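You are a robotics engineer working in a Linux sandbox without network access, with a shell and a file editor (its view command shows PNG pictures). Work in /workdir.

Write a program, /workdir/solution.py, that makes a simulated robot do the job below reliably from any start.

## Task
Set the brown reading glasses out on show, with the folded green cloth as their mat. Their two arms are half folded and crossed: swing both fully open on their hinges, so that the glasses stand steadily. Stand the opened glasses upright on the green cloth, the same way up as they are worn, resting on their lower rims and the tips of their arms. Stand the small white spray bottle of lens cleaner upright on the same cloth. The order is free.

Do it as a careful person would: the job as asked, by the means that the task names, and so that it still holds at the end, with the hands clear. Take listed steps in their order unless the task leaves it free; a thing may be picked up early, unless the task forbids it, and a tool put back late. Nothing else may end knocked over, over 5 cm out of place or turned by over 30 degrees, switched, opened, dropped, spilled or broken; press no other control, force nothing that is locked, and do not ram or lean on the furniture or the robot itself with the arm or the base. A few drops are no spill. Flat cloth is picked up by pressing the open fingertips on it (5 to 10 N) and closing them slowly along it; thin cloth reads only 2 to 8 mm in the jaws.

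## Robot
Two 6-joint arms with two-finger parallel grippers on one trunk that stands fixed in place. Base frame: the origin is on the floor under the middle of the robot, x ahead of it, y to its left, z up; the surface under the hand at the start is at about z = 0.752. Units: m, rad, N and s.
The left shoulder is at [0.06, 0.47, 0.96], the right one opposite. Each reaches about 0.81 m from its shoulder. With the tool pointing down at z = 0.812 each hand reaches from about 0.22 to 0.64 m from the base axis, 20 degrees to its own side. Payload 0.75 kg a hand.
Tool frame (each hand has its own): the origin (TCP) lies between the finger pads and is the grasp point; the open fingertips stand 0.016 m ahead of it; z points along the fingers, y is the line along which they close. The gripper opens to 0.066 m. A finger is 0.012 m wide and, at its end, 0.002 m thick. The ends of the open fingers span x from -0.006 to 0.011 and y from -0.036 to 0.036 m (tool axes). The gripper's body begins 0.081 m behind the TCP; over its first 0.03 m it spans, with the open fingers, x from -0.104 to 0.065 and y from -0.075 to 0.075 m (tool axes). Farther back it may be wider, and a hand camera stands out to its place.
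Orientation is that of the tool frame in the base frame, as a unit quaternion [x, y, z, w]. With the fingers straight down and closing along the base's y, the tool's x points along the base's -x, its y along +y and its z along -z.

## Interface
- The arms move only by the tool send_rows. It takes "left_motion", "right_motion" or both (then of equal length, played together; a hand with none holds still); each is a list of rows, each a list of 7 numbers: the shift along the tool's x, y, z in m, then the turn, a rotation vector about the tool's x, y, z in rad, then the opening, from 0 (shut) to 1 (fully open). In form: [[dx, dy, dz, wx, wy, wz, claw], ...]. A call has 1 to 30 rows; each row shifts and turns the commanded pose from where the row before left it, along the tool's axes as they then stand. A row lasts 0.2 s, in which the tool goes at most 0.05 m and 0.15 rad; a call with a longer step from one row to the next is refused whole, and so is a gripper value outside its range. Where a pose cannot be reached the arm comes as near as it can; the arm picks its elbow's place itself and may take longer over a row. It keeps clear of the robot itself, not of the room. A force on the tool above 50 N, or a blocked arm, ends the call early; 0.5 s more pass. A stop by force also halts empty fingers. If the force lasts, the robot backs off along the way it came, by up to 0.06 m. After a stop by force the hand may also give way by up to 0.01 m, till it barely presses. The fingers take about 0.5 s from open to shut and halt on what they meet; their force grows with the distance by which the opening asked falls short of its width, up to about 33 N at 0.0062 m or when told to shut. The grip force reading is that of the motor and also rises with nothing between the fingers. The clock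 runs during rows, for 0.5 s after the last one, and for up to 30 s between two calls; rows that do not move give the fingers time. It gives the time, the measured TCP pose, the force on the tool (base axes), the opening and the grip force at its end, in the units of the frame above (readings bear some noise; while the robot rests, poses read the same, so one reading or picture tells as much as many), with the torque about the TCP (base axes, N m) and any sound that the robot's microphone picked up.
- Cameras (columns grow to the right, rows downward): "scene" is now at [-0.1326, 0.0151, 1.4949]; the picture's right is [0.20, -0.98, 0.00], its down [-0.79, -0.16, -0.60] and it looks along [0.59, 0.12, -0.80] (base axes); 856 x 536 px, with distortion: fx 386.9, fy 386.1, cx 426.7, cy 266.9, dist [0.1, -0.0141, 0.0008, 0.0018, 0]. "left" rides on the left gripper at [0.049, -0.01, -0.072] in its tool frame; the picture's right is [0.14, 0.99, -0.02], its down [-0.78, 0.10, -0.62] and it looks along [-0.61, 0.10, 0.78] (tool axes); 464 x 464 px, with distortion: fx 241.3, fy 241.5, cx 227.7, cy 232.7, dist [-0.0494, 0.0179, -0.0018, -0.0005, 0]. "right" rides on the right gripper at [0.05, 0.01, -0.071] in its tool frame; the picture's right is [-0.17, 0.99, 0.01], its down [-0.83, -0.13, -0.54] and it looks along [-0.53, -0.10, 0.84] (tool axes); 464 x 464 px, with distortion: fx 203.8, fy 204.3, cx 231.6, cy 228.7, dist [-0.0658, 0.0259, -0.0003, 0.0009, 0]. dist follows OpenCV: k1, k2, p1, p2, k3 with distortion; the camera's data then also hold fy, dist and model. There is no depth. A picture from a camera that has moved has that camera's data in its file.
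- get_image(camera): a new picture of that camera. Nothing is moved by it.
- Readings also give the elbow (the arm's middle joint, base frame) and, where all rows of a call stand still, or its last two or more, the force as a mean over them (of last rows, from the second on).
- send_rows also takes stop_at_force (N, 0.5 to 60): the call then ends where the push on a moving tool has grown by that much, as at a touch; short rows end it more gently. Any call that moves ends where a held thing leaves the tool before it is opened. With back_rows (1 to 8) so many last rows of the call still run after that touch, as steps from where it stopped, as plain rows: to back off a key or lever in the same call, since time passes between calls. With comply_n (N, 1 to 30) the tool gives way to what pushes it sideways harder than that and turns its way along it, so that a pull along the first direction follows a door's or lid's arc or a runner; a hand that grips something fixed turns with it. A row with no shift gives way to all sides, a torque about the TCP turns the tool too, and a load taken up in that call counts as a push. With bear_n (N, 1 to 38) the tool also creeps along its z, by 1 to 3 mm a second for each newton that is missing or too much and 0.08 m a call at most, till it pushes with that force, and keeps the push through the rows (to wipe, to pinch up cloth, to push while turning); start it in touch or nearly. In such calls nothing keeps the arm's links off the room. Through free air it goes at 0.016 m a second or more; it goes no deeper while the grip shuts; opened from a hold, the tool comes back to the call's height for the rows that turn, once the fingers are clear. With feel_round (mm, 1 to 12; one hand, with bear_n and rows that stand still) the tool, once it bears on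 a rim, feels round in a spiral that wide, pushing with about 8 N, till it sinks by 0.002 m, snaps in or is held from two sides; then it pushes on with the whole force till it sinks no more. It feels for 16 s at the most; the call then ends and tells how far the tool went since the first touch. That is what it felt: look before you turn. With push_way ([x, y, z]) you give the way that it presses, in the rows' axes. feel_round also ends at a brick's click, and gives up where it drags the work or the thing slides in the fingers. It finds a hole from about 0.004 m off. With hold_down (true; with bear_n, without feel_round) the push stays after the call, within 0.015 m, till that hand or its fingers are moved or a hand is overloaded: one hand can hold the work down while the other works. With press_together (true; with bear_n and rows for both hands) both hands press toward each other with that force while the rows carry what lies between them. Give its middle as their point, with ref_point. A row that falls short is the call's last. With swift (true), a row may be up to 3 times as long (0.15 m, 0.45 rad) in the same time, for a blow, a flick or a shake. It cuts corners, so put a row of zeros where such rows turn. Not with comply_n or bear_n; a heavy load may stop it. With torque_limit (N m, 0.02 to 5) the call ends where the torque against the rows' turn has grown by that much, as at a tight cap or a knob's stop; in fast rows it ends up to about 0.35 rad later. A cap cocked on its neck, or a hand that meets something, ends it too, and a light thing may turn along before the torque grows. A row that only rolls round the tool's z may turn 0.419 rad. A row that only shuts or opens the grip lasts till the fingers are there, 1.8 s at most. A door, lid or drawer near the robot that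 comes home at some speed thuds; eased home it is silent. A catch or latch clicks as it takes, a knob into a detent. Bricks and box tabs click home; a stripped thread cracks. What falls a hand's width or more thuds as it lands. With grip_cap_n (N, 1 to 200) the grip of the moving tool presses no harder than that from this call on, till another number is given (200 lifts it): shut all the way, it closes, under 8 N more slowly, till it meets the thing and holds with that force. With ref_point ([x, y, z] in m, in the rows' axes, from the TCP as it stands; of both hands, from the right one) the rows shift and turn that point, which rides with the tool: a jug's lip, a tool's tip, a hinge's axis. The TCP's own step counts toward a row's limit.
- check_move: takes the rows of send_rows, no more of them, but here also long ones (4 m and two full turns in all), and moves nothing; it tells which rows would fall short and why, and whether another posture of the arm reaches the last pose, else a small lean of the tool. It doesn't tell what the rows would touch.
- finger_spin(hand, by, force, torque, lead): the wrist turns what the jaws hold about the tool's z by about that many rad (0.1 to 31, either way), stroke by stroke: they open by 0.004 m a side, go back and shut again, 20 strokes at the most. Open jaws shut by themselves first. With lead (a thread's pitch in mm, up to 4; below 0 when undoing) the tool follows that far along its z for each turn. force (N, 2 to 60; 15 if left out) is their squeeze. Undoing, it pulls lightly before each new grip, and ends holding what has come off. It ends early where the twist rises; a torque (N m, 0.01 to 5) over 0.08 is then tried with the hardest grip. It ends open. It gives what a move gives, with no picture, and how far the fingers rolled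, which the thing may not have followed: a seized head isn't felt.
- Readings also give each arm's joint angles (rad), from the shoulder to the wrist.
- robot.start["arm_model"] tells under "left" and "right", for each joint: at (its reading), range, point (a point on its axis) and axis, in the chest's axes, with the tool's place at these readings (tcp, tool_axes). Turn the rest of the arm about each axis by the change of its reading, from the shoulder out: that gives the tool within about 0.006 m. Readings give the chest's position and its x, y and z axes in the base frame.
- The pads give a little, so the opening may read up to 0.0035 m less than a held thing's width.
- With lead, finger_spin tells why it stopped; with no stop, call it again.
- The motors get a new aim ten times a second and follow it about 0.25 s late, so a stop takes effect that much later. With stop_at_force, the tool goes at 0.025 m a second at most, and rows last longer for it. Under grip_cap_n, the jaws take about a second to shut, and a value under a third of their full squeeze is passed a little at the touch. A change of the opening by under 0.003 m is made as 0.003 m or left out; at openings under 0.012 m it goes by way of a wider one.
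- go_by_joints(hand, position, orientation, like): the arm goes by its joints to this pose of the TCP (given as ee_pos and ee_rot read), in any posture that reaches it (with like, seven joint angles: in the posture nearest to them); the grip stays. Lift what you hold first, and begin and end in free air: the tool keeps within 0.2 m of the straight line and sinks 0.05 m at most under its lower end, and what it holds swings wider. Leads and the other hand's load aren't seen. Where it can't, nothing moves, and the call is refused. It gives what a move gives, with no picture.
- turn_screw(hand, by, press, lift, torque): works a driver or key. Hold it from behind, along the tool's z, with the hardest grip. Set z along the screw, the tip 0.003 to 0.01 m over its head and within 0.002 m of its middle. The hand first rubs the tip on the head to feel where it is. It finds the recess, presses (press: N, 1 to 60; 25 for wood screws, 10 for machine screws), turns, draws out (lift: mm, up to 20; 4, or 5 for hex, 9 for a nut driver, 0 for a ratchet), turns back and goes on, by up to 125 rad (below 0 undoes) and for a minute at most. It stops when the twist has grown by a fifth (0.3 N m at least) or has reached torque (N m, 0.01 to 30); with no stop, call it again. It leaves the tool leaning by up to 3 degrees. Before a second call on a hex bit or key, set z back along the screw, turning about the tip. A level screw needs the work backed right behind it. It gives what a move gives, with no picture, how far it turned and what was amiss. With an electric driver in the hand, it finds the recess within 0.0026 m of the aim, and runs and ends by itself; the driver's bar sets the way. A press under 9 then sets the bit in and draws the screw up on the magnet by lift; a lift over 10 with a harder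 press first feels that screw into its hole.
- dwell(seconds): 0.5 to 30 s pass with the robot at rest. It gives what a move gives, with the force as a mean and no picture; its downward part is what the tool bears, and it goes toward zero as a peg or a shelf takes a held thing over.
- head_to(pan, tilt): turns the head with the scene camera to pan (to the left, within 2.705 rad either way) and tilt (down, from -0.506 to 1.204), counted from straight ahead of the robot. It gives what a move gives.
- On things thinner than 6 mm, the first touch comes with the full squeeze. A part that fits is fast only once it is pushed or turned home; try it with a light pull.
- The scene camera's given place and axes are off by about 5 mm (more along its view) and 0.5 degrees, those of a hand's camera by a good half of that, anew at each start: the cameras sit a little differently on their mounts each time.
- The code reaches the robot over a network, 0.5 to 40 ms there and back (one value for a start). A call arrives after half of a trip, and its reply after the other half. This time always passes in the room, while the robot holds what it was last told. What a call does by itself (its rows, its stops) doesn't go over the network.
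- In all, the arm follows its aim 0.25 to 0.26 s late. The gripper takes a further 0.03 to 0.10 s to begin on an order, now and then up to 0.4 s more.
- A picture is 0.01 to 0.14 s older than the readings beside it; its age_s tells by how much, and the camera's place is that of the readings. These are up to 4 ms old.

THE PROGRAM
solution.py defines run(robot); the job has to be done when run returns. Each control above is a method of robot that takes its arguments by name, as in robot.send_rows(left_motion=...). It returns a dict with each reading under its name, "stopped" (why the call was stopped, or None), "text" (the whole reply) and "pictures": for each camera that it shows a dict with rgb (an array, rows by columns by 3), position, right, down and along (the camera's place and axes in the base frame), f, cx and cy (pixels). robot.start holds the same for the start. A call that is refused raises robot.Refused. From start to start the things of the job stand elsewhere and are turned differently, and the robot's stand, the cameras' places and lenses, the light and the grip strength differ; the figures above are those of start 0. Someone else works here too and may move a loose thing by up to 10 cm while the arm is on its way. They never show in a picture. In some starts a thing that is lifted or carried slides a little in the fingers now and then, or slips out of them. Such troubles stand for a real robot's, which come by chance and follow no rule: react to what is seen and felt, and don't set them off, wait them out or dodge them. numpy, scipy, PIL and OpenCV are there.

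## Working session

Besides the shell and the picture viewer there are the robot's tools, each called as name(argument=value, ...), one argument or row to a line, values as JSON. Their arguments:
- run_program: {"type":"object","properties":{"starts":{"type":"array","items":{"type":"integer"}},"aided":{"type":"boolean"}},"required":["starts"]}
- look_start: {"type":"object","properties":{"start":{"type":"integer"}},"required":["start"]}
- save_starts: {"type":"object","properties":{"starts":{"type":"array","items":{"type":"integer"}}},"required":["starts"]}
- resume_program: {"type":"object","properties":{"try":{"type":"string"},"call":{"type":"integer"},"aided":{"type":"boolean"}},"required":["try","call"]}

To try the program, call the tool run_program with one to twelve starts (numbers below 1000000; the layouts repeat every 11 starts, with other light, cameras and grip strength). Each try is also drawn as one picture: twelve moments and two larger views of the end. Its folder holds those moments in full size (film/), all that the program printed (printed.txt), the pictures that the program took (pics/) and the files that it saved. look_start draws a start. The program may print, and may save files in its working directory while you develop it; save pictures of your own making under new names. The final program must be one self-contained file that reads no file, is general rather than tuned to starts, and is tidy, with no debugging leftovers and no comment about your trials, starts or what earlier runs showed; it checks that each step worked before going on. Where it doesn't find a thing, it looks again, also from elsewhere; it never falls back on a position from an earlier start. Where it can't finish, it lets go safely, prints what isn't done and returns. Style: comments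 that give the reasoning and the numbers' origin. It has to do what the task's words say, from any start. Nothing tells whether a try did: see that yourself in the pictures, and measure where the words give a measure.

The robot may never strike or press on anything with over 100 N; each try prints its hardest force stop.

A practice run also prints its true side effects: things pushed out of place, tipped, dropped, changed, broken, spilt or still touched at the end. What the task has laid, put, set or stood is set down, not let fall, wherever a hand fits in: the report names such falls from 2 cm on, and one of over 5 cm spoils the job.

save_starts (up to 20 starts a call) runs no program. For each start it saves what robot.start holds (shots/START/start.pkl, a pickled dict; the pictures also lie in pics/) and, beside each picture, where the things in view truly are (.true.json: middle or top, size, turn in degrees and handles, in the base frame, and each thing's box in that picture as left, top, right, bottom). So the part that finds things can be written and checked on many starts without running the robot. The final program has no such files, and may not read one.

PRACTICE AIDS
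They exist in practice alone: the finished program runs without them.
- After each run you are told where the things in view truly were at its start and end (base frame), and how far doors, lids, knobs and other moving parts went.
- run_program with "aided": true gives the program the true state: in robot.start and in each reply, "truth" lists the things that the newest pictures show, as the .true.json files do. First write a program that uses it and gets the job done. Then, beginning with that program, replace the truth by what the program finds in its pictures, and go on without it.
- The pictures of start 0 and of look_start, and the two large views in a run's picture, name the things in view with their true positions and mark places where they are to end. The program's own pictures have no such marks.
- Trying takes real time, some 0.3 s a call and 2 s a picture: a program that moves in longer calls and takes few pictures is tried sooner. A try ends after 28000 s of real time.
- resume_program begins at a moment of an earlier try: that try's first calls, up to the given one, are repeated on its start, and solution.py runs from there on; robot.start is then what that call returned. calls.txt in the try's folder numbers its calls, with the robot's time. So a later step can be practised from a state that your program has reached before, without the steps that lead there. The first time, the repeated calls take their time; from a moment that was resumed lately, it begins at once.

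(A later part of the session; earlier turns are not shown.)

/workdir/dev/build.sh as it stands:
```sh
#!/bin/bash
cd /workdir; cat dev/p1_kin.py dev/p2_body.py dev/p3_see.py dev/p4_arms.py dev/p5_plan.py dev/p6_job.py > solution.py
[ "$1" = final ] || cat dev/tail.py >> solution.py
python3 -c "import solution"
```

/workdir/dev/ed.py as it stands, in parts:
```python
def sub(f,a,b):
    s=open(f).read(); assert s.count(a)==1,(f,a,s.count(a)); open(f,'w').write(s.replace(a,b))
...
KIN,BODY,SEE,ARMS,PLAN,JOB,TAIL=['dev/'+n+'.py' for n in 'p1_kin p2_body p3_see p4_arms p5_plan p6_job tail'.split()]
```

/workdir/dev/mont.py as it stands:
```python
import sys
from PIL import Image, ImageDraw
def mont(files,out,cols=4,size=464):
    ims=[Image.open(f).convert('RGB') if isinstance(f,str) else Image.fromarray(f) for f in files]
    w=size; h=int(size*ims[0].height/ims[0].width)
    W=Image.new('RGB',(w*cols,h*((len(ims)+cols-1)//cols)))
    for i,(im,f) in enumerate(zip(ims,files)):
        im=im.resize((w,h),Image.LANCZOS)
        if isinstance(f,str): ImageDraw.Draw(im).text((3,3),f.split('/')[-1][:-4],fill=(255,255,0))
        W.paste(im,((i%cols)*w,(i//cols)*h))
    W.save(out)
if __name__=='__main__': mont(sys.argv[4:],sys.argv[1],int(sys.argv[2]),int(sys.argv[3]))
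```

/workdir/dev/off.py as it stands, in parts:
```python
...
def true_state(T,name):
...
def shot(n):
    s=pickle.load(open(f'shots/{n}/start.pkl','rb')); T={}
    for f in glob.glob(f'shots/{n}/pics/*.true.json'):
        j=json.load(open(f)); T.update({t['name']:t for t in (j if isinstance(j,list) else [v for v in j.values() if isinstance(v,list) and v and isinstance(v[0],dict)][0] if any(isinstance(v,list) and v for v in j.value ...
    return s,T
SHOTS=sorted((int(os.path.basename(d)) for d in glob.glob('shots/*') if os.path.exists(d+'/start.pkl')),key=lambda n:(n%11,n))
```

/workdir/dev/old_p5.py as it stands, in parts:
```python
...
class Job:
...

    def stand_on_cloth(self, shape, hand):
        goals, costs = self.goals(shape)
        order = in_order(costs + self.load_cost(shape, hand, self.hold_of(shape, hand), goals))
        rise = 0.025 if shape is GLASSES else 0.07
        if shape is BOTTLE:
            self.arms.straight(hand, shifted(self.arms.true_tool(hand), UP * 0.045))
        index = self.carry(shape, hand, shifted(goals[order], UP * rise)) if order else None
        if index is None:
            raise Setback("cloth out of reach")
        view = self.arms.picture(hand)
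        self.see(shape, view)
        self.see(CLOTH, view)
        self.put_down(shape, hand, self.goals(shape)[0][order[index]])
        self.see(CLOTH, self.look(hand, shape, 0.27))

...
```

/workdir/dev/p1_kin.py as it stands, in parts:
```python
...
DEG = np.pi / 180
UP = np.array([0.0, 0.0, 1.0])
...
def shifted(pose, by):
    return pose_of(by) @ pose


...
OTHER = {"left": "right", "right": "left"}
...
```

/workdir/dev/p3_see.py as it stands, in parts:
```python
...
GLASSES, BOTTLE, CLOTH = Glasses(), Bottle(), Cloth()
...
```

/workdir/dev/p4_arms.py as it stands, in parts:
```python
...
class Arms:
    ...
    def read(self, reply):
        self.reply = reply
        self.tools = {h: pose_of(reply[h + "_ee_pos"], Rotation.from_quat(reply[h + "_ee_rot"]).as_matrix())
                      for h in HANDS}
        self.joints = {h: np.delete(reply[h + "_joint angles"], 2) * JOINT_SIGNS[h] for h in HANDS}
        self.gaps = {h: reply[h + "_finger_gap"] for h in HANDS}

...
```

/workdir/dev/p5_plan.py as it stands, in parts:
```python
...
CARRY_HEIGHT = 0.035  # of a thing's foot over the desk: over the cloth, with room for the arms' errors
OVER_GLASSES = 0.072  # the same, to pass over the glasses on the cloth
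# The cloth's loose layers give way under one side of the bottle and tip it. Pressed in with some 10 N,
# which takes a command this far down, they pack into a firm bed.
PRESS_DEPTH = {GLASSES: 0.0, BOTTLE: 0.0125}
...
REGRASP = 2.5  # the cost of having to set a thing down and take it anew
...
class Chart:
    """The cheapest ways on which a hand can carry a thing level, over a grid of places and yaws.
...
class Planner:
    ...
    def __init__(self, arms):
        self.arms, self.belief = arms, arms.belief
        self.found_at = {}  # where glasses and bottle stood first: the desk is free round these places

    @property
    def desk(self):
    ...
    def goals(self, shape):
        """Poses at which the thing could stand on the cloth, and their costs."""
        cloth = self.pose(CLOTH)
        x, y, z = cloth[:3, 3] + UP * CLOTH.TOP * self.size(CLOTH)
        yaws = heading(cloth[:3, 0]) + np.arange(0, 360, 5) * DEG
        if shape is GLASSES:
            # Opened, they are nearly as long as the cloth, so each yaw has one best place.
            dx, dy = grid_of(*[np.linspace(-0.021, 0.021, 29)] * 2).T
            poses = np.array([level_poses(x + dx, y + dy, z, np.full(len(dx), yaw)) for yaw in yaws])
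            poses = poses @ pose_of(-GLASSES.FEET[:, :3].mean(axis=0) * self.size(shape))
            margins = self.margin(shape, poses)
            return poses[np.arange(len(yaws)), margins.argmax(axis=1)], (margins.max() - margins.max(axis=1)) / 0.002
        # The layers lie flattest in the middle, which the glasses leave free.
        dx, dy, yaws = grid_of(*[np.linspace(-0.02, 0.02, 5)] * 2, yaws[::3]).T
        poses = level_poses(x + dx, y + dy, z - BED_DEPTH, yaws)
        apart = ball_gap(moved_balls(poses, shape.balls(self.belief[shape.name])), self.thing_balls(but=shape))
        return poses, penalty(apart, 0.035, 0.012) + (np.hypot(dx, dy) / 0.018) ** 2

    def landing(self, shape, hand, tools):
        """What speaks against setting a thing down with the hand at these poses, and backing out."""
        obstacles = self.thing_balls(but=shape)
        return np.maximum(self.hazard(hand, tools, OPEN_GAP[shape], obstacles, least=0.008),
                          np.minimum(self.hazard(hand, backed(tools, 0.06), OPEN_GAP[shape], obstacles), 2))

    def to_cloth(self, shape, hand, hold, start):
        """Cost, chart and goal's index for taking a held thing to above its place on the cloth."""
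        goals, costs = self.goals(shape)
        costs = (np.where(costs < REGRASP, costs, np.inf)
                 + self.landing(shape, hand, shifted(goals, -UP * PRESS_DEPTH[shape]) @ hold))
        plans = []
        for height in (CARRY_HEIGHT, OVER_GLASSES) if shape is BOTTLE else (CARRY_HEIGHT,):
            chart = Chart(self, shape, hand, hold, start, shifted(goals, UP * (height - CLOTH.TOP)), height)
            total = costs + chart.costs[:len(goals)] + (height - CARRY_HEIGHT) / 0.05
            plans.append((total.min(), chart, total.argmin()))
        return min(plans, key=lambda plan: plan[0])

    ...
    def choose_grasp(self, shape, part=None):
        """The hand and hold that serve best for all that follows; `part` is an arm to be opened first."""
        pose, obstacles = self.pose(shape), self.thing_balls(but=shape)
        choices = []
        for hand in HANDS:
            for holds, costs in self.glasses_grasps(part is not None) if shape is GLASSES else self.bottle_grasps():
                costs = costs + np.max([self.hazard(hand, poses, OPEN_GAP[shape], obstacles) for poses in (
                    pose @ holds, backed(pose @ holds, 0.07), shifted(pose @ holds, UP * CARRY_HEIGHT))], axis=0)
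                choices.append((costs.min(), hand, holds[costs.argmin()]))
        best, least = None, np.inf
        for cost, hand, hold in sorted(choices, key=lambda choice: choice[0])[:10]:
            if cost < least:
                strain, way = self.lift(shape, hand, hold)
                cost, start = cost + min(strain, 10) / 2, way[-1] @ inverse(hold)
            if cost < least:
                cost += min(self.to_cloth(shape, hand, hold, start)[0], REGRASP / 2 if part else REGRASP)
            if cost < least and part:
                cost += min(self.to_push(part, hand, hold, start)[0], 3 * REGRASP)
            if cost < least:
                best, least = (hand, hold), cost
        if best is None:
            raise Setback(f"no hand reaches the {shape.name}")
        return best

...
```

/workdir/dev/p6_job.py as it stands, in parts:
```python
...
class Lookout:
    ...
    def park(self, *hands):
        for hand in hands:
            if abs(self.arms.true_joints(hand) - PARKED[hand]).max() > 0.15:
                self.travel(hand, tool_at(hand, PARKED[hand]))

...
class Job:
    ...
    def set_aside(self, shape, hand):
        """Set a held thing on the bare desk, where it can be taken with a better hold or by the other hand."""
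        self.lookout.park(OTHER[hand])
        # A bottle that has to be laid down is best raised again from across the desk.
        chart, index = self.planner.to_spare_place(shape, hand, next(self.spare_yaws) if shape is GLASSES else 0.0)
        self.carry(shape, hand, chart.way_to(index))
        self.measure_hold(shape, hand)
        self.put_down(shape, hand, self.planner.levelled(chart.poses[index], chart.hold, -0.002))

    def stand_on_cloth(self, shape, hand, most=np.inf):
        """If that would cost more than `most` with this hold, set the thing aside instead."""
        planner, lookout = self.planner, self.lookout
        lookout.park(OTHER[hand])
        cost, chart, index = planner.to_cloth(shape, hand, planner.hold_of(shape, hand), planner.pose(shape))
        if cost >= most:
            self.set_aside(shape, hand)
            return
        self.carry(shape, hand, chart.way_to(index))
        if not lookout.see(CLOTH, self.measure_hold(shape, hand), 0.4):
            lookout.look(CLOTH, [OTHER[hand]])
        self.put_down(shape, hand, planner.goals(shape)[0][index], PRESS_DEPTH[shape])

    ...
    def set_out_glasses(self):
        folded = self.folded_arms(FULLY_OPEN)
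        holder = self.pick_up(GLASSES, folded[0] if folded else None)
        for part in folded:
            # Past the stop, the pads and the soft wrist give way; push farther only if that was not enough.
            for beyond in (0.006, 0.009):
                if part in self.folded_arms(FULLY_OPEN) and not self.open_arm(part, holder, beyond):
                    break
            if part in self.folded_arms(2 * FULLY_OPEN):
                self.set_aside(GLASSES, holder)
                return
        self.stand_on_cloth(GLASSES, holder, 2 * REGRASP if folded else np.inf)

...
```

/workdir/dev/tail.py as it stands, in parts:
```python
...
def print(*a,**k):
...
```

View /workdir/runs/038_start223/film.png

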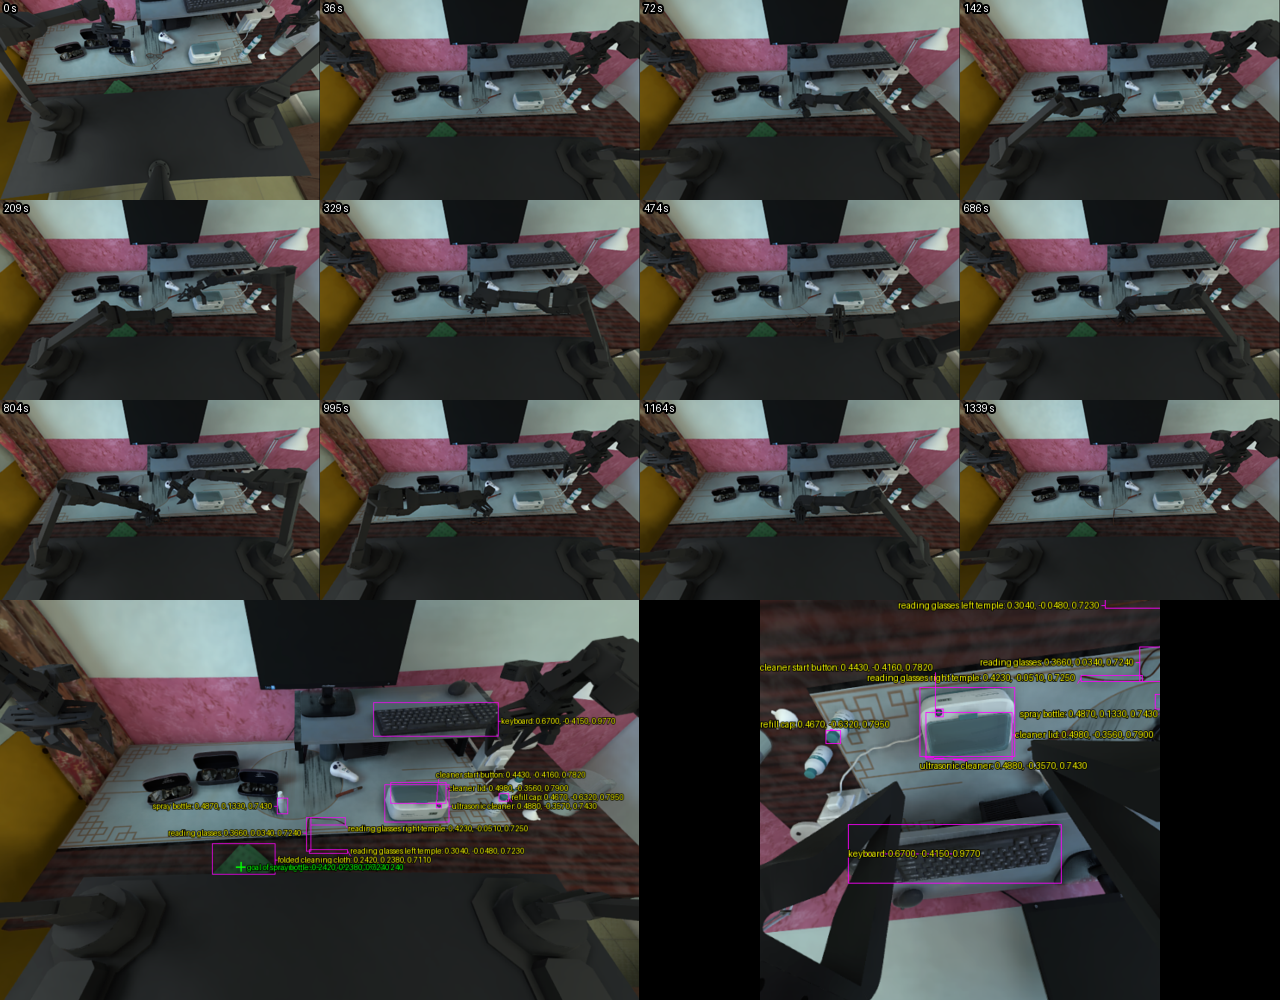

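```bash
cd /workdir && grep -n "PLATFORM" dev/p*.py; cat dev/p2_body.py | head -50; grep -n "class Glasses" -A95 dev/p3_see.py
```

```text
dev/p3_see.py:4:PLATFORM_EDGE, PLATFORM_TOP, PLATFORM_UNDERSIDE = 0.18, 0.835, 0.765  # the robot's own plate, as its cameras see it
dev/p3_see.py:102:        if eye[2, 3] > PLATFORM_TOP:
dev/p3_see.py:104:            hidden = self.on_level(eye, grid, PLATFORM_TOP)[:, 0] < PLATFORM_EDGE + 0.005
dev/p5_plan.py:123:        return np.min([block_gap(balls, x - PLATFORM_EDGE, z - PLATFORM_TOP), desk, ball_gap(balls, obstacles)], axis=0)
dev/p5_plan.py:147:        plate = block_gap(balls, balls[..., 0] - PLATFORM_EDGE, PLATFORM_UNDERSIDE - balls[..., 2]) + 0.005

def finger_corners(gap):
    """Corners of the two wedge-shaped fingers in tool axes, as the hand cameras show them."""
    sections = [(0.017, -0.007, 0.008, 0.003), (-0.055, -0.023, 0.023, 0.033)]  # z, x, x, thickness
    return [np.array([[x, side * (gap / 2 + y), z] for z, low, high, thick in sections
                      for x in (low, high) for y in (0, thick)]) for side in (1, -1)]


def moved_balls(poses, balls):
    """Balls (x, y, z, radius), carried to one or many poses."""
    poses = np.asarray(poses)
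    centres = balls[:, :3] @ np.swapaxes(poses[..., :3, :3], -1, -2) + poses[..., None, :3, 3]
    return np.concatenate([centres, np.broadcast_to(balls[:, 3:], centres.shape[:-1] + (1,))], axis=-1)


def hand_balls(poses, gap):
    """Balls that cover a hand: fingers, rail, camera, bracket and wrist."""
    balls = [[0, side * (gap / 2 + y), z, r] for y, z, r in
             ((0.001, 0.007, 0.009), (0.003, -0.02, 0.017), (0.008, -0.055, 0.026)) for side in (1, -1)]
    balls += [[0, side * y, z, r] for y, z, r in ((0.058, -0.095, 0.025), (0.023, -0.1, 0.033)) for side in (1, -1)]
    balls += [[0.052, 0, -0.085, 0.018], [-0.08, 0, -0.11, 0.034], [-0.045, 0, -0.135, 0.025],
              [0, 0, -0.15, 0.042], [0, 0, -0.2, 0.045]]
    return moved_balls(poses, np.array(balls))


FINGER_BALLS = 6  # the first so many of the balls are the fingers'


def arm_balls(hand, poses, gap):
    """Balls that cover a hand and its forearm."""
    poses = np.asarray(poses)
    q = joints_for(hand, poses)
    waist, fore = q[..., 0], q[..., 1] + q[..., 2]
    along = np.stack([np.cos(waist) * np.sin(fore), np.sin(waist) * np.sin(fore), np.cos(fore), 0 * fore], axis=-1)
    balls = hand_balls(poses, gap)
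    return np.concatenate([balls, balls[..., -1:, :] - along[..., None, :] * np.linspace(0.06, FOREARM, 5)[:, None]],
                          axis=-2)


def ball_gap(a, b):
    """The least distance between two sets of balls (or between many pairs of sets)."""
    a, b = a[..., :, None, :], b[..., None, :, :]
    return (np.linalg.norm(a[..., :3] - b[..., :3], axis=-1) - a[..., 3] - b[..., 3]).min(axis=(-1, -2), initial=1.0)

174:class Glasses(Shape):
175-    """The unit is the distance of the hinges; x runs to the left hinge, y back along the arms.
176-
177-    Parts: 0 the front, 1 the left arm, 2 the right arm. A fold of 0 is fully open."""
178-    name = "glasses"
179-    HINGE = np.array([0.5, -0.3, 0.231])
180-    BRIDGE = np.array([0.0, -0.378, 0.235])
181-    MIDDLE = np.array([0.0, 0.1, 0.15])
182-    FEET = np.array([[0.27, -0.365, 0, 0], [-0.27, -0.365, 0, 0], [0.472, 0.69, 0, 0], [-0.472, 0.69, 0, 0]])
183-    SIDES = {1: 1, 2: -1}
184-    WIRE = 0.003
185-    SIZES, YAWS = (0.121, 0.131, 0.141), 36
186-    EXTRA, EXTRA_SIGMA = [0.131, 38 * DEG, 38 * DEG], [0.012, 5 * DEG, 5 * DEG]
187-    # Along an arm from its hinge: length, inward curve and drop.
188-    ARM = np.array([[0, -0.002, 0.003], [0.42, -0.001, 0.024], [0.65, 0.004, 0.037], [0.73, 0.008, 0.047],
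189-                    [0.8, 0.013, 0.07], [0.86, 0.019, 0.106], [0.92, 0.024, 0.151], [0.99, 0.029, 0.211]])
190-
191-    def arm_points(self, part, lengths):
192-        """Points of an open arm at these lengths from its hinge."""
193-        inward, drop = (np.interp(lengths, self.ARM[:, 0], self.ARM[:, k]) for k in (1, 2))
194-        return (self.HINGE + np.column_stack([-inward, lengths, -drop])) * [self.SIDES[part], 1, 1]
195-
196-    def outline(self, eye=None):
197-        t = np.linspace(0, 2 * np.pi, 28, endpoint=False)
198-        r = 1 - 0.021 * np.sin(2 * t) - 0.005 * np.cos(3 * t) + 0.043 * np.sin(3 * t) - 0.011 * np.cos(4 * t)
199-        x, z = 0.199 * r * np.cos(t), 0.157 * r * np.sin(t)
200-        rim = np.column_stack([0.272 + x, -0.363 + 0.092 * x + 0.024 * z, 0.165 + z])
201-        u = np.linspace(-1, 1, 4)
202-        bridge = np.column_stack([0.05 * u, -0.387 + 0.006 * u * u, 0.236 - 0.013 * u * u])
203-        lengths = np.linspace(0.04, 0.98, 30)
204-        return strokes((rim, 0), (rim * [-1, 1, 1], 0), (bridge, 0),
205-                       (self.arm_points(1, lengths), 1), (self.arm_points(2, lengths), 2))
206-
207-    def wire(self, state, *parts):
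208-        """Points (as balls without girth, in m) along these parts, as they are folded in this state."""
209-        points, _, owners = self.outline()
210-        points = self.bent(state[None], points, owners)[0, np.isin(owners, parts)]
211-        return np.column_stack([points * state[6], np.zeros(len(points))])
212-
213-    def balls(self, state):
214-        return self.wire(state, 0, 1, 2)[::4] + [0, 0, 0, 0.005]
215-
216-    def handle(self, state, part):
217-        """The points of a part that come to lie midway between the pads when it is gripped at the first of them."""
218-        if part == 0:
219-            return (self.BRIDGE + [[0, 0, 0], [0.1, 0, 0], [-0.1, 0, 0], [0, 0, -0.12]]) * state[6]
220-        return self.wire(state, part)[[12, 9, 15], :3]  # on the straight stretch, short of where the arms cross
221-
222-    def part_at(self, state, hold):
223-        return np.argmin([np.linalg.norm(self.handle(state, part)[0] - hold[:3, 3]) for part in range(3)])
224-
225-    def pinched(self, state, hold):
226-        return self.handle(state, self.part_at(state, hold))[1:]
227-
228-    def mishaps(self, state):
229-        return [np.r_[state[:7], folds] for folds in itertools.product(np.array([5, 35, 65]) * DEG, repeat=2)]
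230-
231-    def likeness(self, view, eye, state):
232-        """Folded flat, the outline would fit any bundle of stripes."""
233-        return float(state[FOLDS].max() < 88 * DEG and state[FOLDS].sum() < 150 * DEG)
234-
235-    def bent(self, states, points, parts):
236-        side = np.array([0, 1, -1])[parts]
237-        folds = np.maximum(states[:, FOLDS], -4 * DEG)  # the hinges stop at 0; the rest allows for errors
238-        angle = np.column_stack([np.zeros(len(states)), folds * [1, -1]])
239-        cos, sin = np.cos(angle)[:, parts], np.sin(angle)[:, parts]
240-        x, y = points[:, 0] - side * self.HINGE[0], points[:, 1] - self.HINGE[1]
241-        return np.stack([cos * x - sin * y + side * self.HINGE[0], sin * x + cos * y + self.HINGE[1],
242-                         np.broadcast_to(points[:, 2], cos.shape)], axis=-1)
243-
244-    def evidence(self, view, width):
245-        """Thin lines that are browner than both their sides."""
246-        log = blur(view.log, 0.55 + 0.17 * width)
247-
248-        def ridges(image):
249-            return np.array([image - (a + b) / 2 - 0.35 * abs(a - b) for a, b in flanks(image, 1.3 + width)])
250-
251-        if view.camera == "scene":  # from afar the wire shows little colour, so its darkness has to count
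252-            return squashed(ridges(log[..., 0] - 1.15 * log[..., 1]), 0.08)
253-        # Being darker than mat and cloth, or lighter than the wood, mainly backs up the colour.
254-        # It earns a little by itself on the light mat, where a sheen can leave the thin arms grey.
255-        brown, light = np.maximum(ridges(log @ np.float32([1, -0.6, -0.4])), 0), log.mean(axis=2)
256-        most = 3 * brown + np.float32(0.08) * (blur(view.white, 5) > view.bright - 0.5)
257-        return squashed(brown + np.clip(np.maximum(ridges(light), ridges(-light)), 0, most), 0.2)
258-
259-
260-class Bottle(Shape):
261-    """Round about z, in m at size 1. Parts: 0 and 1 the two sides, 2 the ends."""
262-    name = "bottle"
263-    # Height and radius up the body and shoulder, the pump's collar and the cap.
264-    PROFILES = ([(0.004, 0.016), (0.056, 0.016), (0.062, 0.0148), (0.067, 0.012)],
265-                [(0.074, 0.0117), (0.084, 0.0117)], [(0.09, 0.0092), (0.108, 0.0088)])
266-    RADIUS, HEIGHT = 0.016, 0.11
267-    MIDDLE, FEET = UP * 0.05, np.array([[0, 0, 0, RADIUS]])
268-    GRASP, PUMP = UP * 0.045, UP * 0.08  # the grasp is above the centre of mass
269-    PLAIN = 0.54  # stripes on the desk mat and bottles of other makes earn up to 0.5
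```

```bash
cd /workdir && cat > dev/t34.py <<'EOF'
exec(open('dev/off.py').read()); np.set_printoptions(precision=3,suppress=True,linewidth=200)
rows=[]
for n in SHOTS:
    s,T=shot(n)
    try: c=true_state(T,'cloth')
    except KeyError: print(n,'no cloth'); continue
    k=np.array(T['folded cleaning cloth']['corners'])[:,0].min()
    rows.append((c[0],n,c[1],c[2],k,c[3]/DEG))
for r in sorted(rows)[:14]: print(r[1],r[1]%11,np.array([r[0],*r[2:]]))
print(len(rows))
EOF
python dev/t34.py; python dev/show.py 4 320 038_start223:2,3,4,5,6 2>&1 | tail -3; cat dev/show.py; sed -n 1,14p runs/038_start223/trace.txt | cut -c1-200
```

```text
223 3 [   0.242    0.238    0.702    0.137 -125.159]
109 10 [   0.262    0.277    0.693    0.171 -160.907]
219 10 [   0.262    0.277    0.693    0.171 -160.907]
220 0 [  0.279   0.146   0.709   0.174 126.298]
15 4 [  0.28    0.071   0.694   0.176 135.437]
103 4 [  0.28    0.071   0.694   0.176 135.437]
202 4 [  0.28    0.071   0.694   0.176 135.437]
9 9 [   0.285    0.186    0.738    0.181 -153.089]
108 9 [   0.285    0.186    0.738    0.181 -153.089]
207 9 [   0.285    0.186    0.738    0.181 -153.089]
229 9 [   0.285    0.186    0.738    0.181 -152.916]
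2 2 [   0.293    0.018    0.682    0.194 -114.687]
13 2 [   0.293    0.018    0.682    0.194 -114.687]
101 2 [   0.293    0.018    0.682    0.194 -114.687]
54
# usage: show.py cols size run:callno,callno ...  -> v/a.png (pictures with fitted outlines)
exec(open('dev/off.py').read())
ims=[]; size=int(sys.argv[2])
for a in sys.argv[3:]:
  d,ns=a.split(':')
  for e in load('runs/'+d):
    if str(e['n']) not in ns.split(','): continue
    v=mkview(e); im=cv2.resize((255*(v.rgb/255.)**.65).astype('uint8'),None,fx=2,fy=2,interpolation=cv2.INTER_CUBIC)
    for name,st,eye in e.get('fits',[]):
        sh=SH[name]; o=sh.outline(apply(inverse(state_pose(st)),eye[:3,3])/st[6])
        for u in np.clip(v.pixels(apply(inverse(eye),sh.placed(st[None],o[0],o[2])[0])),-9,2000)[::2]: cv2.circle(im,tuple(int(a) for a in np.round(u*2+.5)),2 if e['cam']!='scene' else 1,(255,255,0),-1)
    if e['cam']=='scene': im=im[180:900,496:1216]
    im=cv2.resize(im,(size,size),interpolation=cv2.INTER_AREA); cv2.putText(im,f"{d[9:]}:{e['n']}{e['cam'][0]}",(3,14),0,.5,(255,255,255)); ims.append(im)
mont(ims,'v/a.png',int(sys.argv[1]),size)
#0 t=0 find cloth
   #4 search cloth scene ['0.67/0.68@[0.23 0.22]', '0.67/0.70@[0.22 0.22]', '0.66/0.68@[0.22 0.22]']
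      ok [237 234 703 56 0 -0 94] err [-5.0 -4.2 1.7 0.9 0.0 -0.0 -0.7]
   #6 l:cloth sup 0.42 seen 1.00 sur 2.1 L1.00 [0.42] gaps [66.0 66.0]
   #6 l:cloth sup 0.38 seen 0.99 sur 2.5 L1.00 [0.38] gaps [66.0 66.0]
   #6 l:cloth sup 0.36 seen 1.00 sur 2.1 L1.00 [0.36] gaps [66.0 66.0]
   #6 l:cloth sup 0.37 seen 1.00 sur 3.0 L1.00 [0.37] gaps [66.0 66.0]
   #6 l:cloth sup 0.42 seen 1.00 sur 2.1 L1.00 [0.42] gaps [66.0 66.0]
      ok [245 243 700 57 0 -0 94] err [3.1 5.2 -2.0 1.9 0.0 -0.1 -0.6]
#6 t=17 find glasses
   #9 search glasses scene ['0.79/0.46@[0.47 -0.00]', '0.53/0.35@[0.60 -0.13]', '0.51/0.33@[0.60 -0.13]']
      ok [472 -3 701 80 -0 -0 125 41 35] err [5.2 2.9 -2.8 0.6 -0.0 -0.3 -2.6 -0.6 -0.2] fold [41.5 35.5]
   #11 r:glasses sup 0.73 seen 1.00 sur 1.7 L1.00 [0.72 0.67 0.73] gaps [66.0 66.0]
      ok [465 -4 702 80 -0 -0 125 41 36] err [-1.7 1.9 -1.8 0.5 -0.0 -0.4 -2.2 -0.4 0.0] fold [41.5 35.5]
```

```bash
cd /workdir && python dev/show.py 2 460 038_start223:4,6 2>&1 | tail -3
```

```text
(no output)
```

View /workdir/v/a.png

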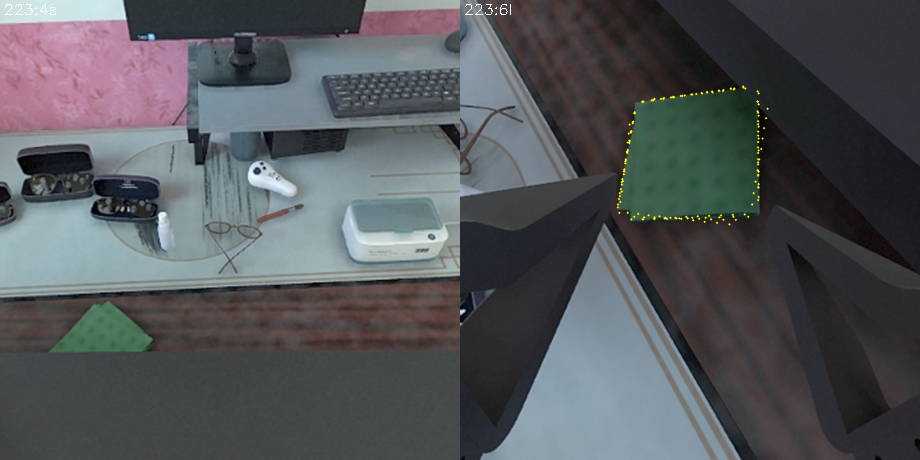

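```bash
cd /workdir && cat dev/ed.py && cp -r dev /tmp/dev_bak_$(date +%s) 2>/dev/null; cat > /tmp/e.py <<'EOF'
exec(open('dev/ed.py').read())
sub(PLAN,'''OVER_GLASSES = 0.072  # the same, to pass over the glasses on the cloth
''','''OVER_GLASSES = 0.072  # the same, to pass over the glasses on the cloth
UNDER_PLATE = 0.024  # the same, to reach a cloth that lies partly under the robot's plate
''')
sub(PLAN,'''        self.found_at = {}  # where glasses and bottle stood first: the desk is free round these places
''','''        self.found_at = {}  # where glasses and bottle stood first: the desk is free round these places
        self.regrasp = {GLASSES: REGRASP, BOTTLE: REGRASP}  # grows with each one, so that in the end any way will do
''')
sub(PLAN,'''            return poses[np.arange(len(yaws)), margins.argmax(axis=1)], (margins.max() - margins.max(axis=1)) / 0.002
''','''            loss = margins.max() - margins.max(axis=1)  # the best margin is only some 7 mm
            costs = loss / 0.002 + np.select([loss > 0.008, loss > 0.005], [np.inf, 2 * REGRASP])
            return poses[np.arange(len(yaws)), margins.argmax(axis=1)], costs
''')
sub(PLAN,'''        costs = (np.where(costs < REGRASP, costs, np.inf)
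                 + self.landing(shape, hand, shifted(goals, -UP * PRESS_DEPTH[shape]) @ hold))
        plans = []
        for height in (CARRY_HEIGHT, OVER_GLASSES) if shape is BOTTLE else (CARRY_HEIGHT,):
            chart = Chart(self, shape, hand, hold, start, shifted(goals, UP * (height - CLOTH.TOP)), height)
            total = costs + chart.costs[:len(goals)] + (height - CARRY_HEIGHT) / 0.05
''','''        costs += self.landing(shape, hand, shifted(goals, -UP * PRESS_DEPTH[shape]) @ hold)
        plans = []
        for height, drawback in (CARRY_HEIGHT, 0), (OVER_GLASSES, 0.75) if shape is BOTTLE else (UNDER_PLATE, 1.5):
            chart = Chart(self, shape, hand, hold, start, shifted(goals, UP * (height - CLOTH.TOP)), height)
            total = costs + chart.costs[:len(goals)] + drawback
''')
sub(PLAN,'''        best, least = None, np.inf
        for cost, hand, hold in sorted(choices, key=lambda choice: choice[0])[:10]:
''','''        best, least, regrasp = None, np.inf, self.regrasp[shape]
        for cost, hand, hold in sorted(choices, key=lambda choice: choice[0])[:round(10 * regrasp / REGRASP)]:
''')
sub(PLAN,'''REGRASP / 2 if part else REGRASP)''','''REGRASP / 2 if part else regrasp)''')
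sub(JOB,'''        self.lookout.park(OTHER[hand])
        # A bottle that has to be laid down''','''        self.lookout.park(OTHER[hand])
        self.planner.regrasp[shape] += REGRASP
        # A bottle that has to be laid down''')
sub(JOB,'''    def stand_on_cloth(self, shape, hand, most=np.inf):
        """If that would cost more than `most` with this hold, set the thing aside instead."""''','''    def stand_on_cloth(self, shape, hand):
        """If this hold is much worse for that than a new one promises to be, set the thing aside instead."""''')
sub(JOB,'''        if cost >= most:''','''        if cost > planner.regrasp[shape] + REGRASP:''')
sub(JOB,'''holder, 2 * REGRASP if folded else np.inf)''','''holder)''')
EOF
python /tmp/e.py && dev/build.sh && (python dev/sim.py v 223 109 220 15 9 2 & python dev/sim.py v r0 r1 r2 223 109; wait)
```

```text
def sub(f,a,b):
    s=open(f).read(); assert s.count(a)==1,(f,a,s.count(a)); open(f,'w').write(s.replace(a,b))
def between(f,a,b,new):
    s=open(f).read(); i=s.index(a); j=s.index(b,i); open(f,'w').write(s[:i]+new+s[j:])
KIN,BODY,SEE,ARMS,PLAN,JOB,TAIL=['dev/'+n+'.py' for n in 'p1_kin p2_body p3_see p4_arms p5_plan p6_job tail'.split()]
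223 ok Gr o2(5.0) o1(1.3) c(inf) aside Gl c(2.8) Bl c(0.8) |
223 r0 ok Gr o2(inf)x aside Gl o2(2.7) o1(0.6) c(10.0) aside Gl c(2.8) Bl c(0.8) |
109 ok Gl o1(1.8) o2(0.7) c(0.5) Bl c(1.2) |
220 ok Gl o2(4.2) o1(1.4) c(0.6) Bl c(2.1) |
223 r1 ok Gr o2(5.0) o1(1.3) c(inf) aside Gl c(2.8) Bl c(0.7) |
15 ok Gl o2(4.1) o1(0.8) c(0.7) Bl c(0.9) |
   left ['stand_on_cloth', 'put_down', 'withdraw', 'follow'] [-1.07  1.03  0.81 -0.05  2.11 -0.06] 5 6
   left ['put_down', 'look', 'view_of', 'travel'] [-1.07  0.97  0.81 -0.05  2.11 -0.06] 0 29
9 ok Gl o1(3.9) o2(0.7) c(3.1) Bl c(0.4) | room -6@c(3.1)
223 r2 ok Gr o2(inf)x aside Gl o2(2.7) o1(0.6) c(10.0) aside Gl c(2.8) Bl c(0.8) |
2 ok Gr o1(4.4) o2(0.7) c(0.3) Bl c(0.4) |
   left ['g', 'pick_up', 'take', 'follow'] [-0.96  0.82  1.47 -0.29  0.23 -2.81] 3 4
   left ['set_out_glasses', 'g', 'open_arm', 'follow'] [-0.96  0.82  1.47 -0.29  0.23 -2.81] 0 15
109 r0 ok Gl o1(2.1) o2(0.8) c(0.5) Bl c(1.2) | room -17@o1(2.1)
109 r1 ok Gl o1(2.0) o2(0.7) c(0.8) Bl c(1.2) |
109 r2 ok Gl o1(1.8) o2(0.7) c(0.5) Bl c(1.2) |
```

run_program(
  starts=[223,219],
  aided=true,
)

```text
start 223: the program ran to its end; ended at 358 s after 166 calls; force stops 0; side effects: none; picture: runs/039_start223/film.png
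truly, at the start (base frame, m): reading glasses left temple middle [0.45, 0.007, 0.724], turned to 41.5 degrees (shut 84.0, open 0.0); reading glasses right temple middle [0.439, -0.018, 0.724], turned to 35.5 degrees (shut 88.0, open 0.0); reading glasses middle [0.509, -0.014, 0.725], turned 79.0 degrees; folded cleaning cloth middle [0.242, 0.238, 0.711]; spray bottle middle [0.487, 0.133, 0.743], turned -97.0 degrees; refill cap middle [0.467, -0.632, 0.795], turned -113.0 degrees; refill cap middle [0.552, -0.723, 0.794], turned -77.0 degrees; spray cap middle [0.487, 0.133, 0.797], turned -97.0 degrees; spray pump middle [0.487, 0.133, 0.75], turned -97.0 degrees; funnel middle [0.457, -0.769, 0.725], turned -128.0 degrees; refill bottle middle [0.467, -0.632, 0.752], turned -113.0 degrees; empty refill bottle middle [0.552, -0.723, 0.75], turned -77.0 degrees; measuring jug middle [0.499, -0.896, 0.771], turned -87.0 degrees; grey sunglasses middle [0.587, 0.239, 0.719], turned -96.0 degrees; ultrasonic cleaner plug middle [0.678, -0.722, 0.778], turned -87.0 degrees; blue glasses case middle [0.581, 0.241, 0.713], turned -95.0 degrees
truly, at the end (base frame, m): reading glasses left temple middle [0.181, 0.251, 0.737], turned to -0.0 degrees (shut 84.0, open 0.0); reading glasses right temple middle [0.283, 0.182, 0.738], turned to 0.0 degrees (shut 88.0, open 0.0); reading glasses middle [0.278, 0.285, 0.738], turned 146.0 degrees; folded cleaning cloth middle [0.242, 0.237, 0.711]; spray bottle middle [0.244, 0.237, 0.753], turned 167.0 degrees; cleaner start button middle [0.443, -0.416, 0.782], slid to -0.0 (shut 0.0, open 0.001); keyboard middle [0.67, -0.415, 0.977], turned -85.0 degrees; cleaner lid middle [0.498, -0.356, 0.79], turned to -0.0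 degrees (shut 0.0, open 98.0); ultrasonic cleaner middle [0.488, -0.357, 0.743], turned -87.0 degrees; refill cap middle [0.467, -0.632, 0.795], turned -113.0 degrees; spray cap middle [0.244, 0.236, 0.807], turned 167.0 degrees; spray pump middle [0.244, 0.237, 0.76], turned 167.0 degrees
truly, parts that move: reading glasses left temple turns from 84 (shut) to 0 (open) degrees: 41.5 at the start, -0 to 41.7 on the way, -0 at the end; reading glasses right temple turns from 88 (shut) to 0 (open) degrees: 35.5 at the start, -0 to 35.6 on the way, 0 at the end; cleaner start button slides from 0 (shut) to 1 (open) mm: -0 at the start, -0 to -0 on the way, -0 at the end; cleaner lid turns from 0 (shut) to 98 (open) degrees: -0 at the start, -0 to -0 on the way, -0 at the end; blue glasses case lid turns from 0 (shut) to 100 (open) degrees: 100 at the start, 100 to 100 on the way, 100 at the end; spray button slides from 0 (shut) to 4 (open) mm: -0 at the start, -0 to -0 on the way, -0 at the end; thumb stick turns from 0 (shut) to 20 (open) degrees: 0 at the start, 0 to 0 on the way, 0 at the end; grey sunglasses right temple turns from 88 (shut) to 0 (open) degrees: 88.4 at the start, 88.4 to 88.4 on the way, 88.4 at the end
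Done.
TRUE feet [9 9 2 0] z 16 tilt [0 0] fold [-0.0 0.0] bottle tilt 1 in 60
cpu 52 desk 0.7016 [-1.1 0.5 -0.3 4.3 1.9 0.3] [-1.1 0.1 0.4 4.3 -0.5 0.2]

start 219: the program ran to its end; ended at 253 s after 128 calls; force stops 0; side effects: none; picture: runs/039_start219/film.png
truly, at the start (base frame, m): reading glasses left temple middle [0.536, 0.039, 0.715], turned to 35.2 degrees (shut 84.0, open 0.0); reading glasses right temple middle [0.525, 0.065, 0.715], turned to 41.1 degrees (shut 88.0, open 0.0); reading glasses middle [0.465, 0.04, 0.716], turned -76.0 degrees; folded cleaning cloth middle [0.261, 0.277, 0.702]; spray bottle middle [0.501, 0.154, 0.733], turned -91.0 degrees; spray cap middle [0.501, 0.154, 0.786], turned -91.0 degrees; spray pump middle [0.501, 0.154, 0.74], turned -91.0 degrees; grey sunglasses middle [0.604, 0.269, 0.71], turned -94.0 degrees; blue glasses case lid middle [0.646, 0.267, 0.739], turned to 100.0 degrees (shut 0.0, open 100.0); blue glasses case middle [0.597, 0.27, 0.704], turned -93.0 degrees; black sunglasses middle [0.674, 0.44, 0.714], turned -85.0 degrees; black glasses case middle [0.666, 0.442, 0.709], turned -83.0 degrees; silver sunglasses middle [0.547, 0.582, 0.71], turned -71.0 degrees; black glasses case lid middle [0.721, 0.449, 0.757], turned to 90.0 degrees (shut 0.0, open 90.0); brown glasses case lid middle [0.583, 0.594, 0.741], turned to 94.0 degrees (shut 0.0, open 94.0); brown glasses case middle [0.54, 0.58, 0.704], turned -72.0 degrees
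truly, at the end (base frame, m): reading glasses left temple middle [0.222, 0.341, 0.726], turned to 0.0 degrees (shut 84.0, open 0.0); reading glasses right temple middle [0.258, 0.222, 0.728], turned to 0.1 degrees (shut 88.0, open 0.0); reading glasses middle [0.321, 0.306, 0.728], turned 107.0 degrees; folded cleaning cloth middle [0.262, 0.277, 0.701]; spray bottle middle [0.259, 0.275, 0.743], turned -117.0 degrees; cleaner start button middle [0.483, -0.378, 0.771], slid to -0.0 (shut 0.0, open 0.001); refill cap middle [0.5, -0.527, 0.784], turned -112.0 degrees; cleaner lid middle [0.536, -0.318, 0.78], turned to -0.0 degrees (shut 0.0, open 98.0); spray button middle [0.258, 0.274, 0.798], slid to -0.0 (shut 0.0, open 0.004); spray cap middle [0.258, 0.274, 0.795], turned -117.0 degrees; spray pump middle [0.259, 0.275, 0.75], turned -117.0 degrees; refill bottle middle [0.5, -0.527, 0.741], turned -112.0 degrees; keyboard middle [0.736, -0.387, 0.961], turned -92.0 degrees; ultrasonic cleaner middle [0.525, -0.319, 0.733], turned -85.0 degrees
truly, parts that move: reading glasses left temple turns from 84 (shut) to 0 (open) degrees: 35.2 at the start, -0 to 35.2 on the way, 0 at the end; reading glasses right temple turns from 88 (shut) to 0 (open) degrees: 41.1 at the start, -0 to 41.4 on the way, 0.1 at the end; blue glasses case lid turns from 0 (shut) to 100 (open) degrees: 100 at the start, 100 to 100 on the way, 100 at the end; black glasses case lid turns from 0 (shut) to 90 (open) degrees: 90 at the start, 90 to 90 on the way, 90 at the end; brown glasses case lid turns from 0 (shut) to 94 (open) degrees: 94 at the start, 94 to 94 on the way, 94 at the end; cleaner lid turns from 0 (shut) to 98 (open) degrees: -0 at the start, -0 to -0 on the way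, -0 at the end; cleaner start button slides from 0 (shut) to 1 (open) mm: -0 at the start, -0 to -0 on the way, -0 at the end; thumb stick turns from 0 (shut) to 20 (open) degrees: 0 at the start, 0 to 0 on the way, 0 at the end
Done.
TRUE feet [0 4 1 3] z 15 tilt [1 0] fold [0.0 0.1] bottle tilt 2 in 60
cpu 29 desk 0.6925 [0.3 -0.2 0.2 -1.0 -1.2 4.3] [0.3 0.5 -1.2 -0.7 0.0 2.6]
```

```bash
cd /workdir && (python dev/sim.py h0 & python dev/sim.py h1; wait) 2>&1 | cut -c1-200
```

```text
1 ok Gr o1(0.8) o2(0.5) c(inf) aside Gl c(0.3) Bl c(0.6) | room -59@c(0.6)
3 ok Gr o1(1.5) o2(0.7) c(8.3) aside Gr c(0.3) Br c(0.5) | clutter 11@Ggame 
17 ok Gl o1(3.9) o2(1.1) c(0.4) Bl c(0.6) | clutter 11@Glens 
8 ok Gr o1(4.3) o2(1.0) c(0.8) Br c(0.6) | room -111@G
9 ok Gl o1(3.9) o2(0.7) c(3.1) Bl c(0.4) | room -6@c(3.1)
```

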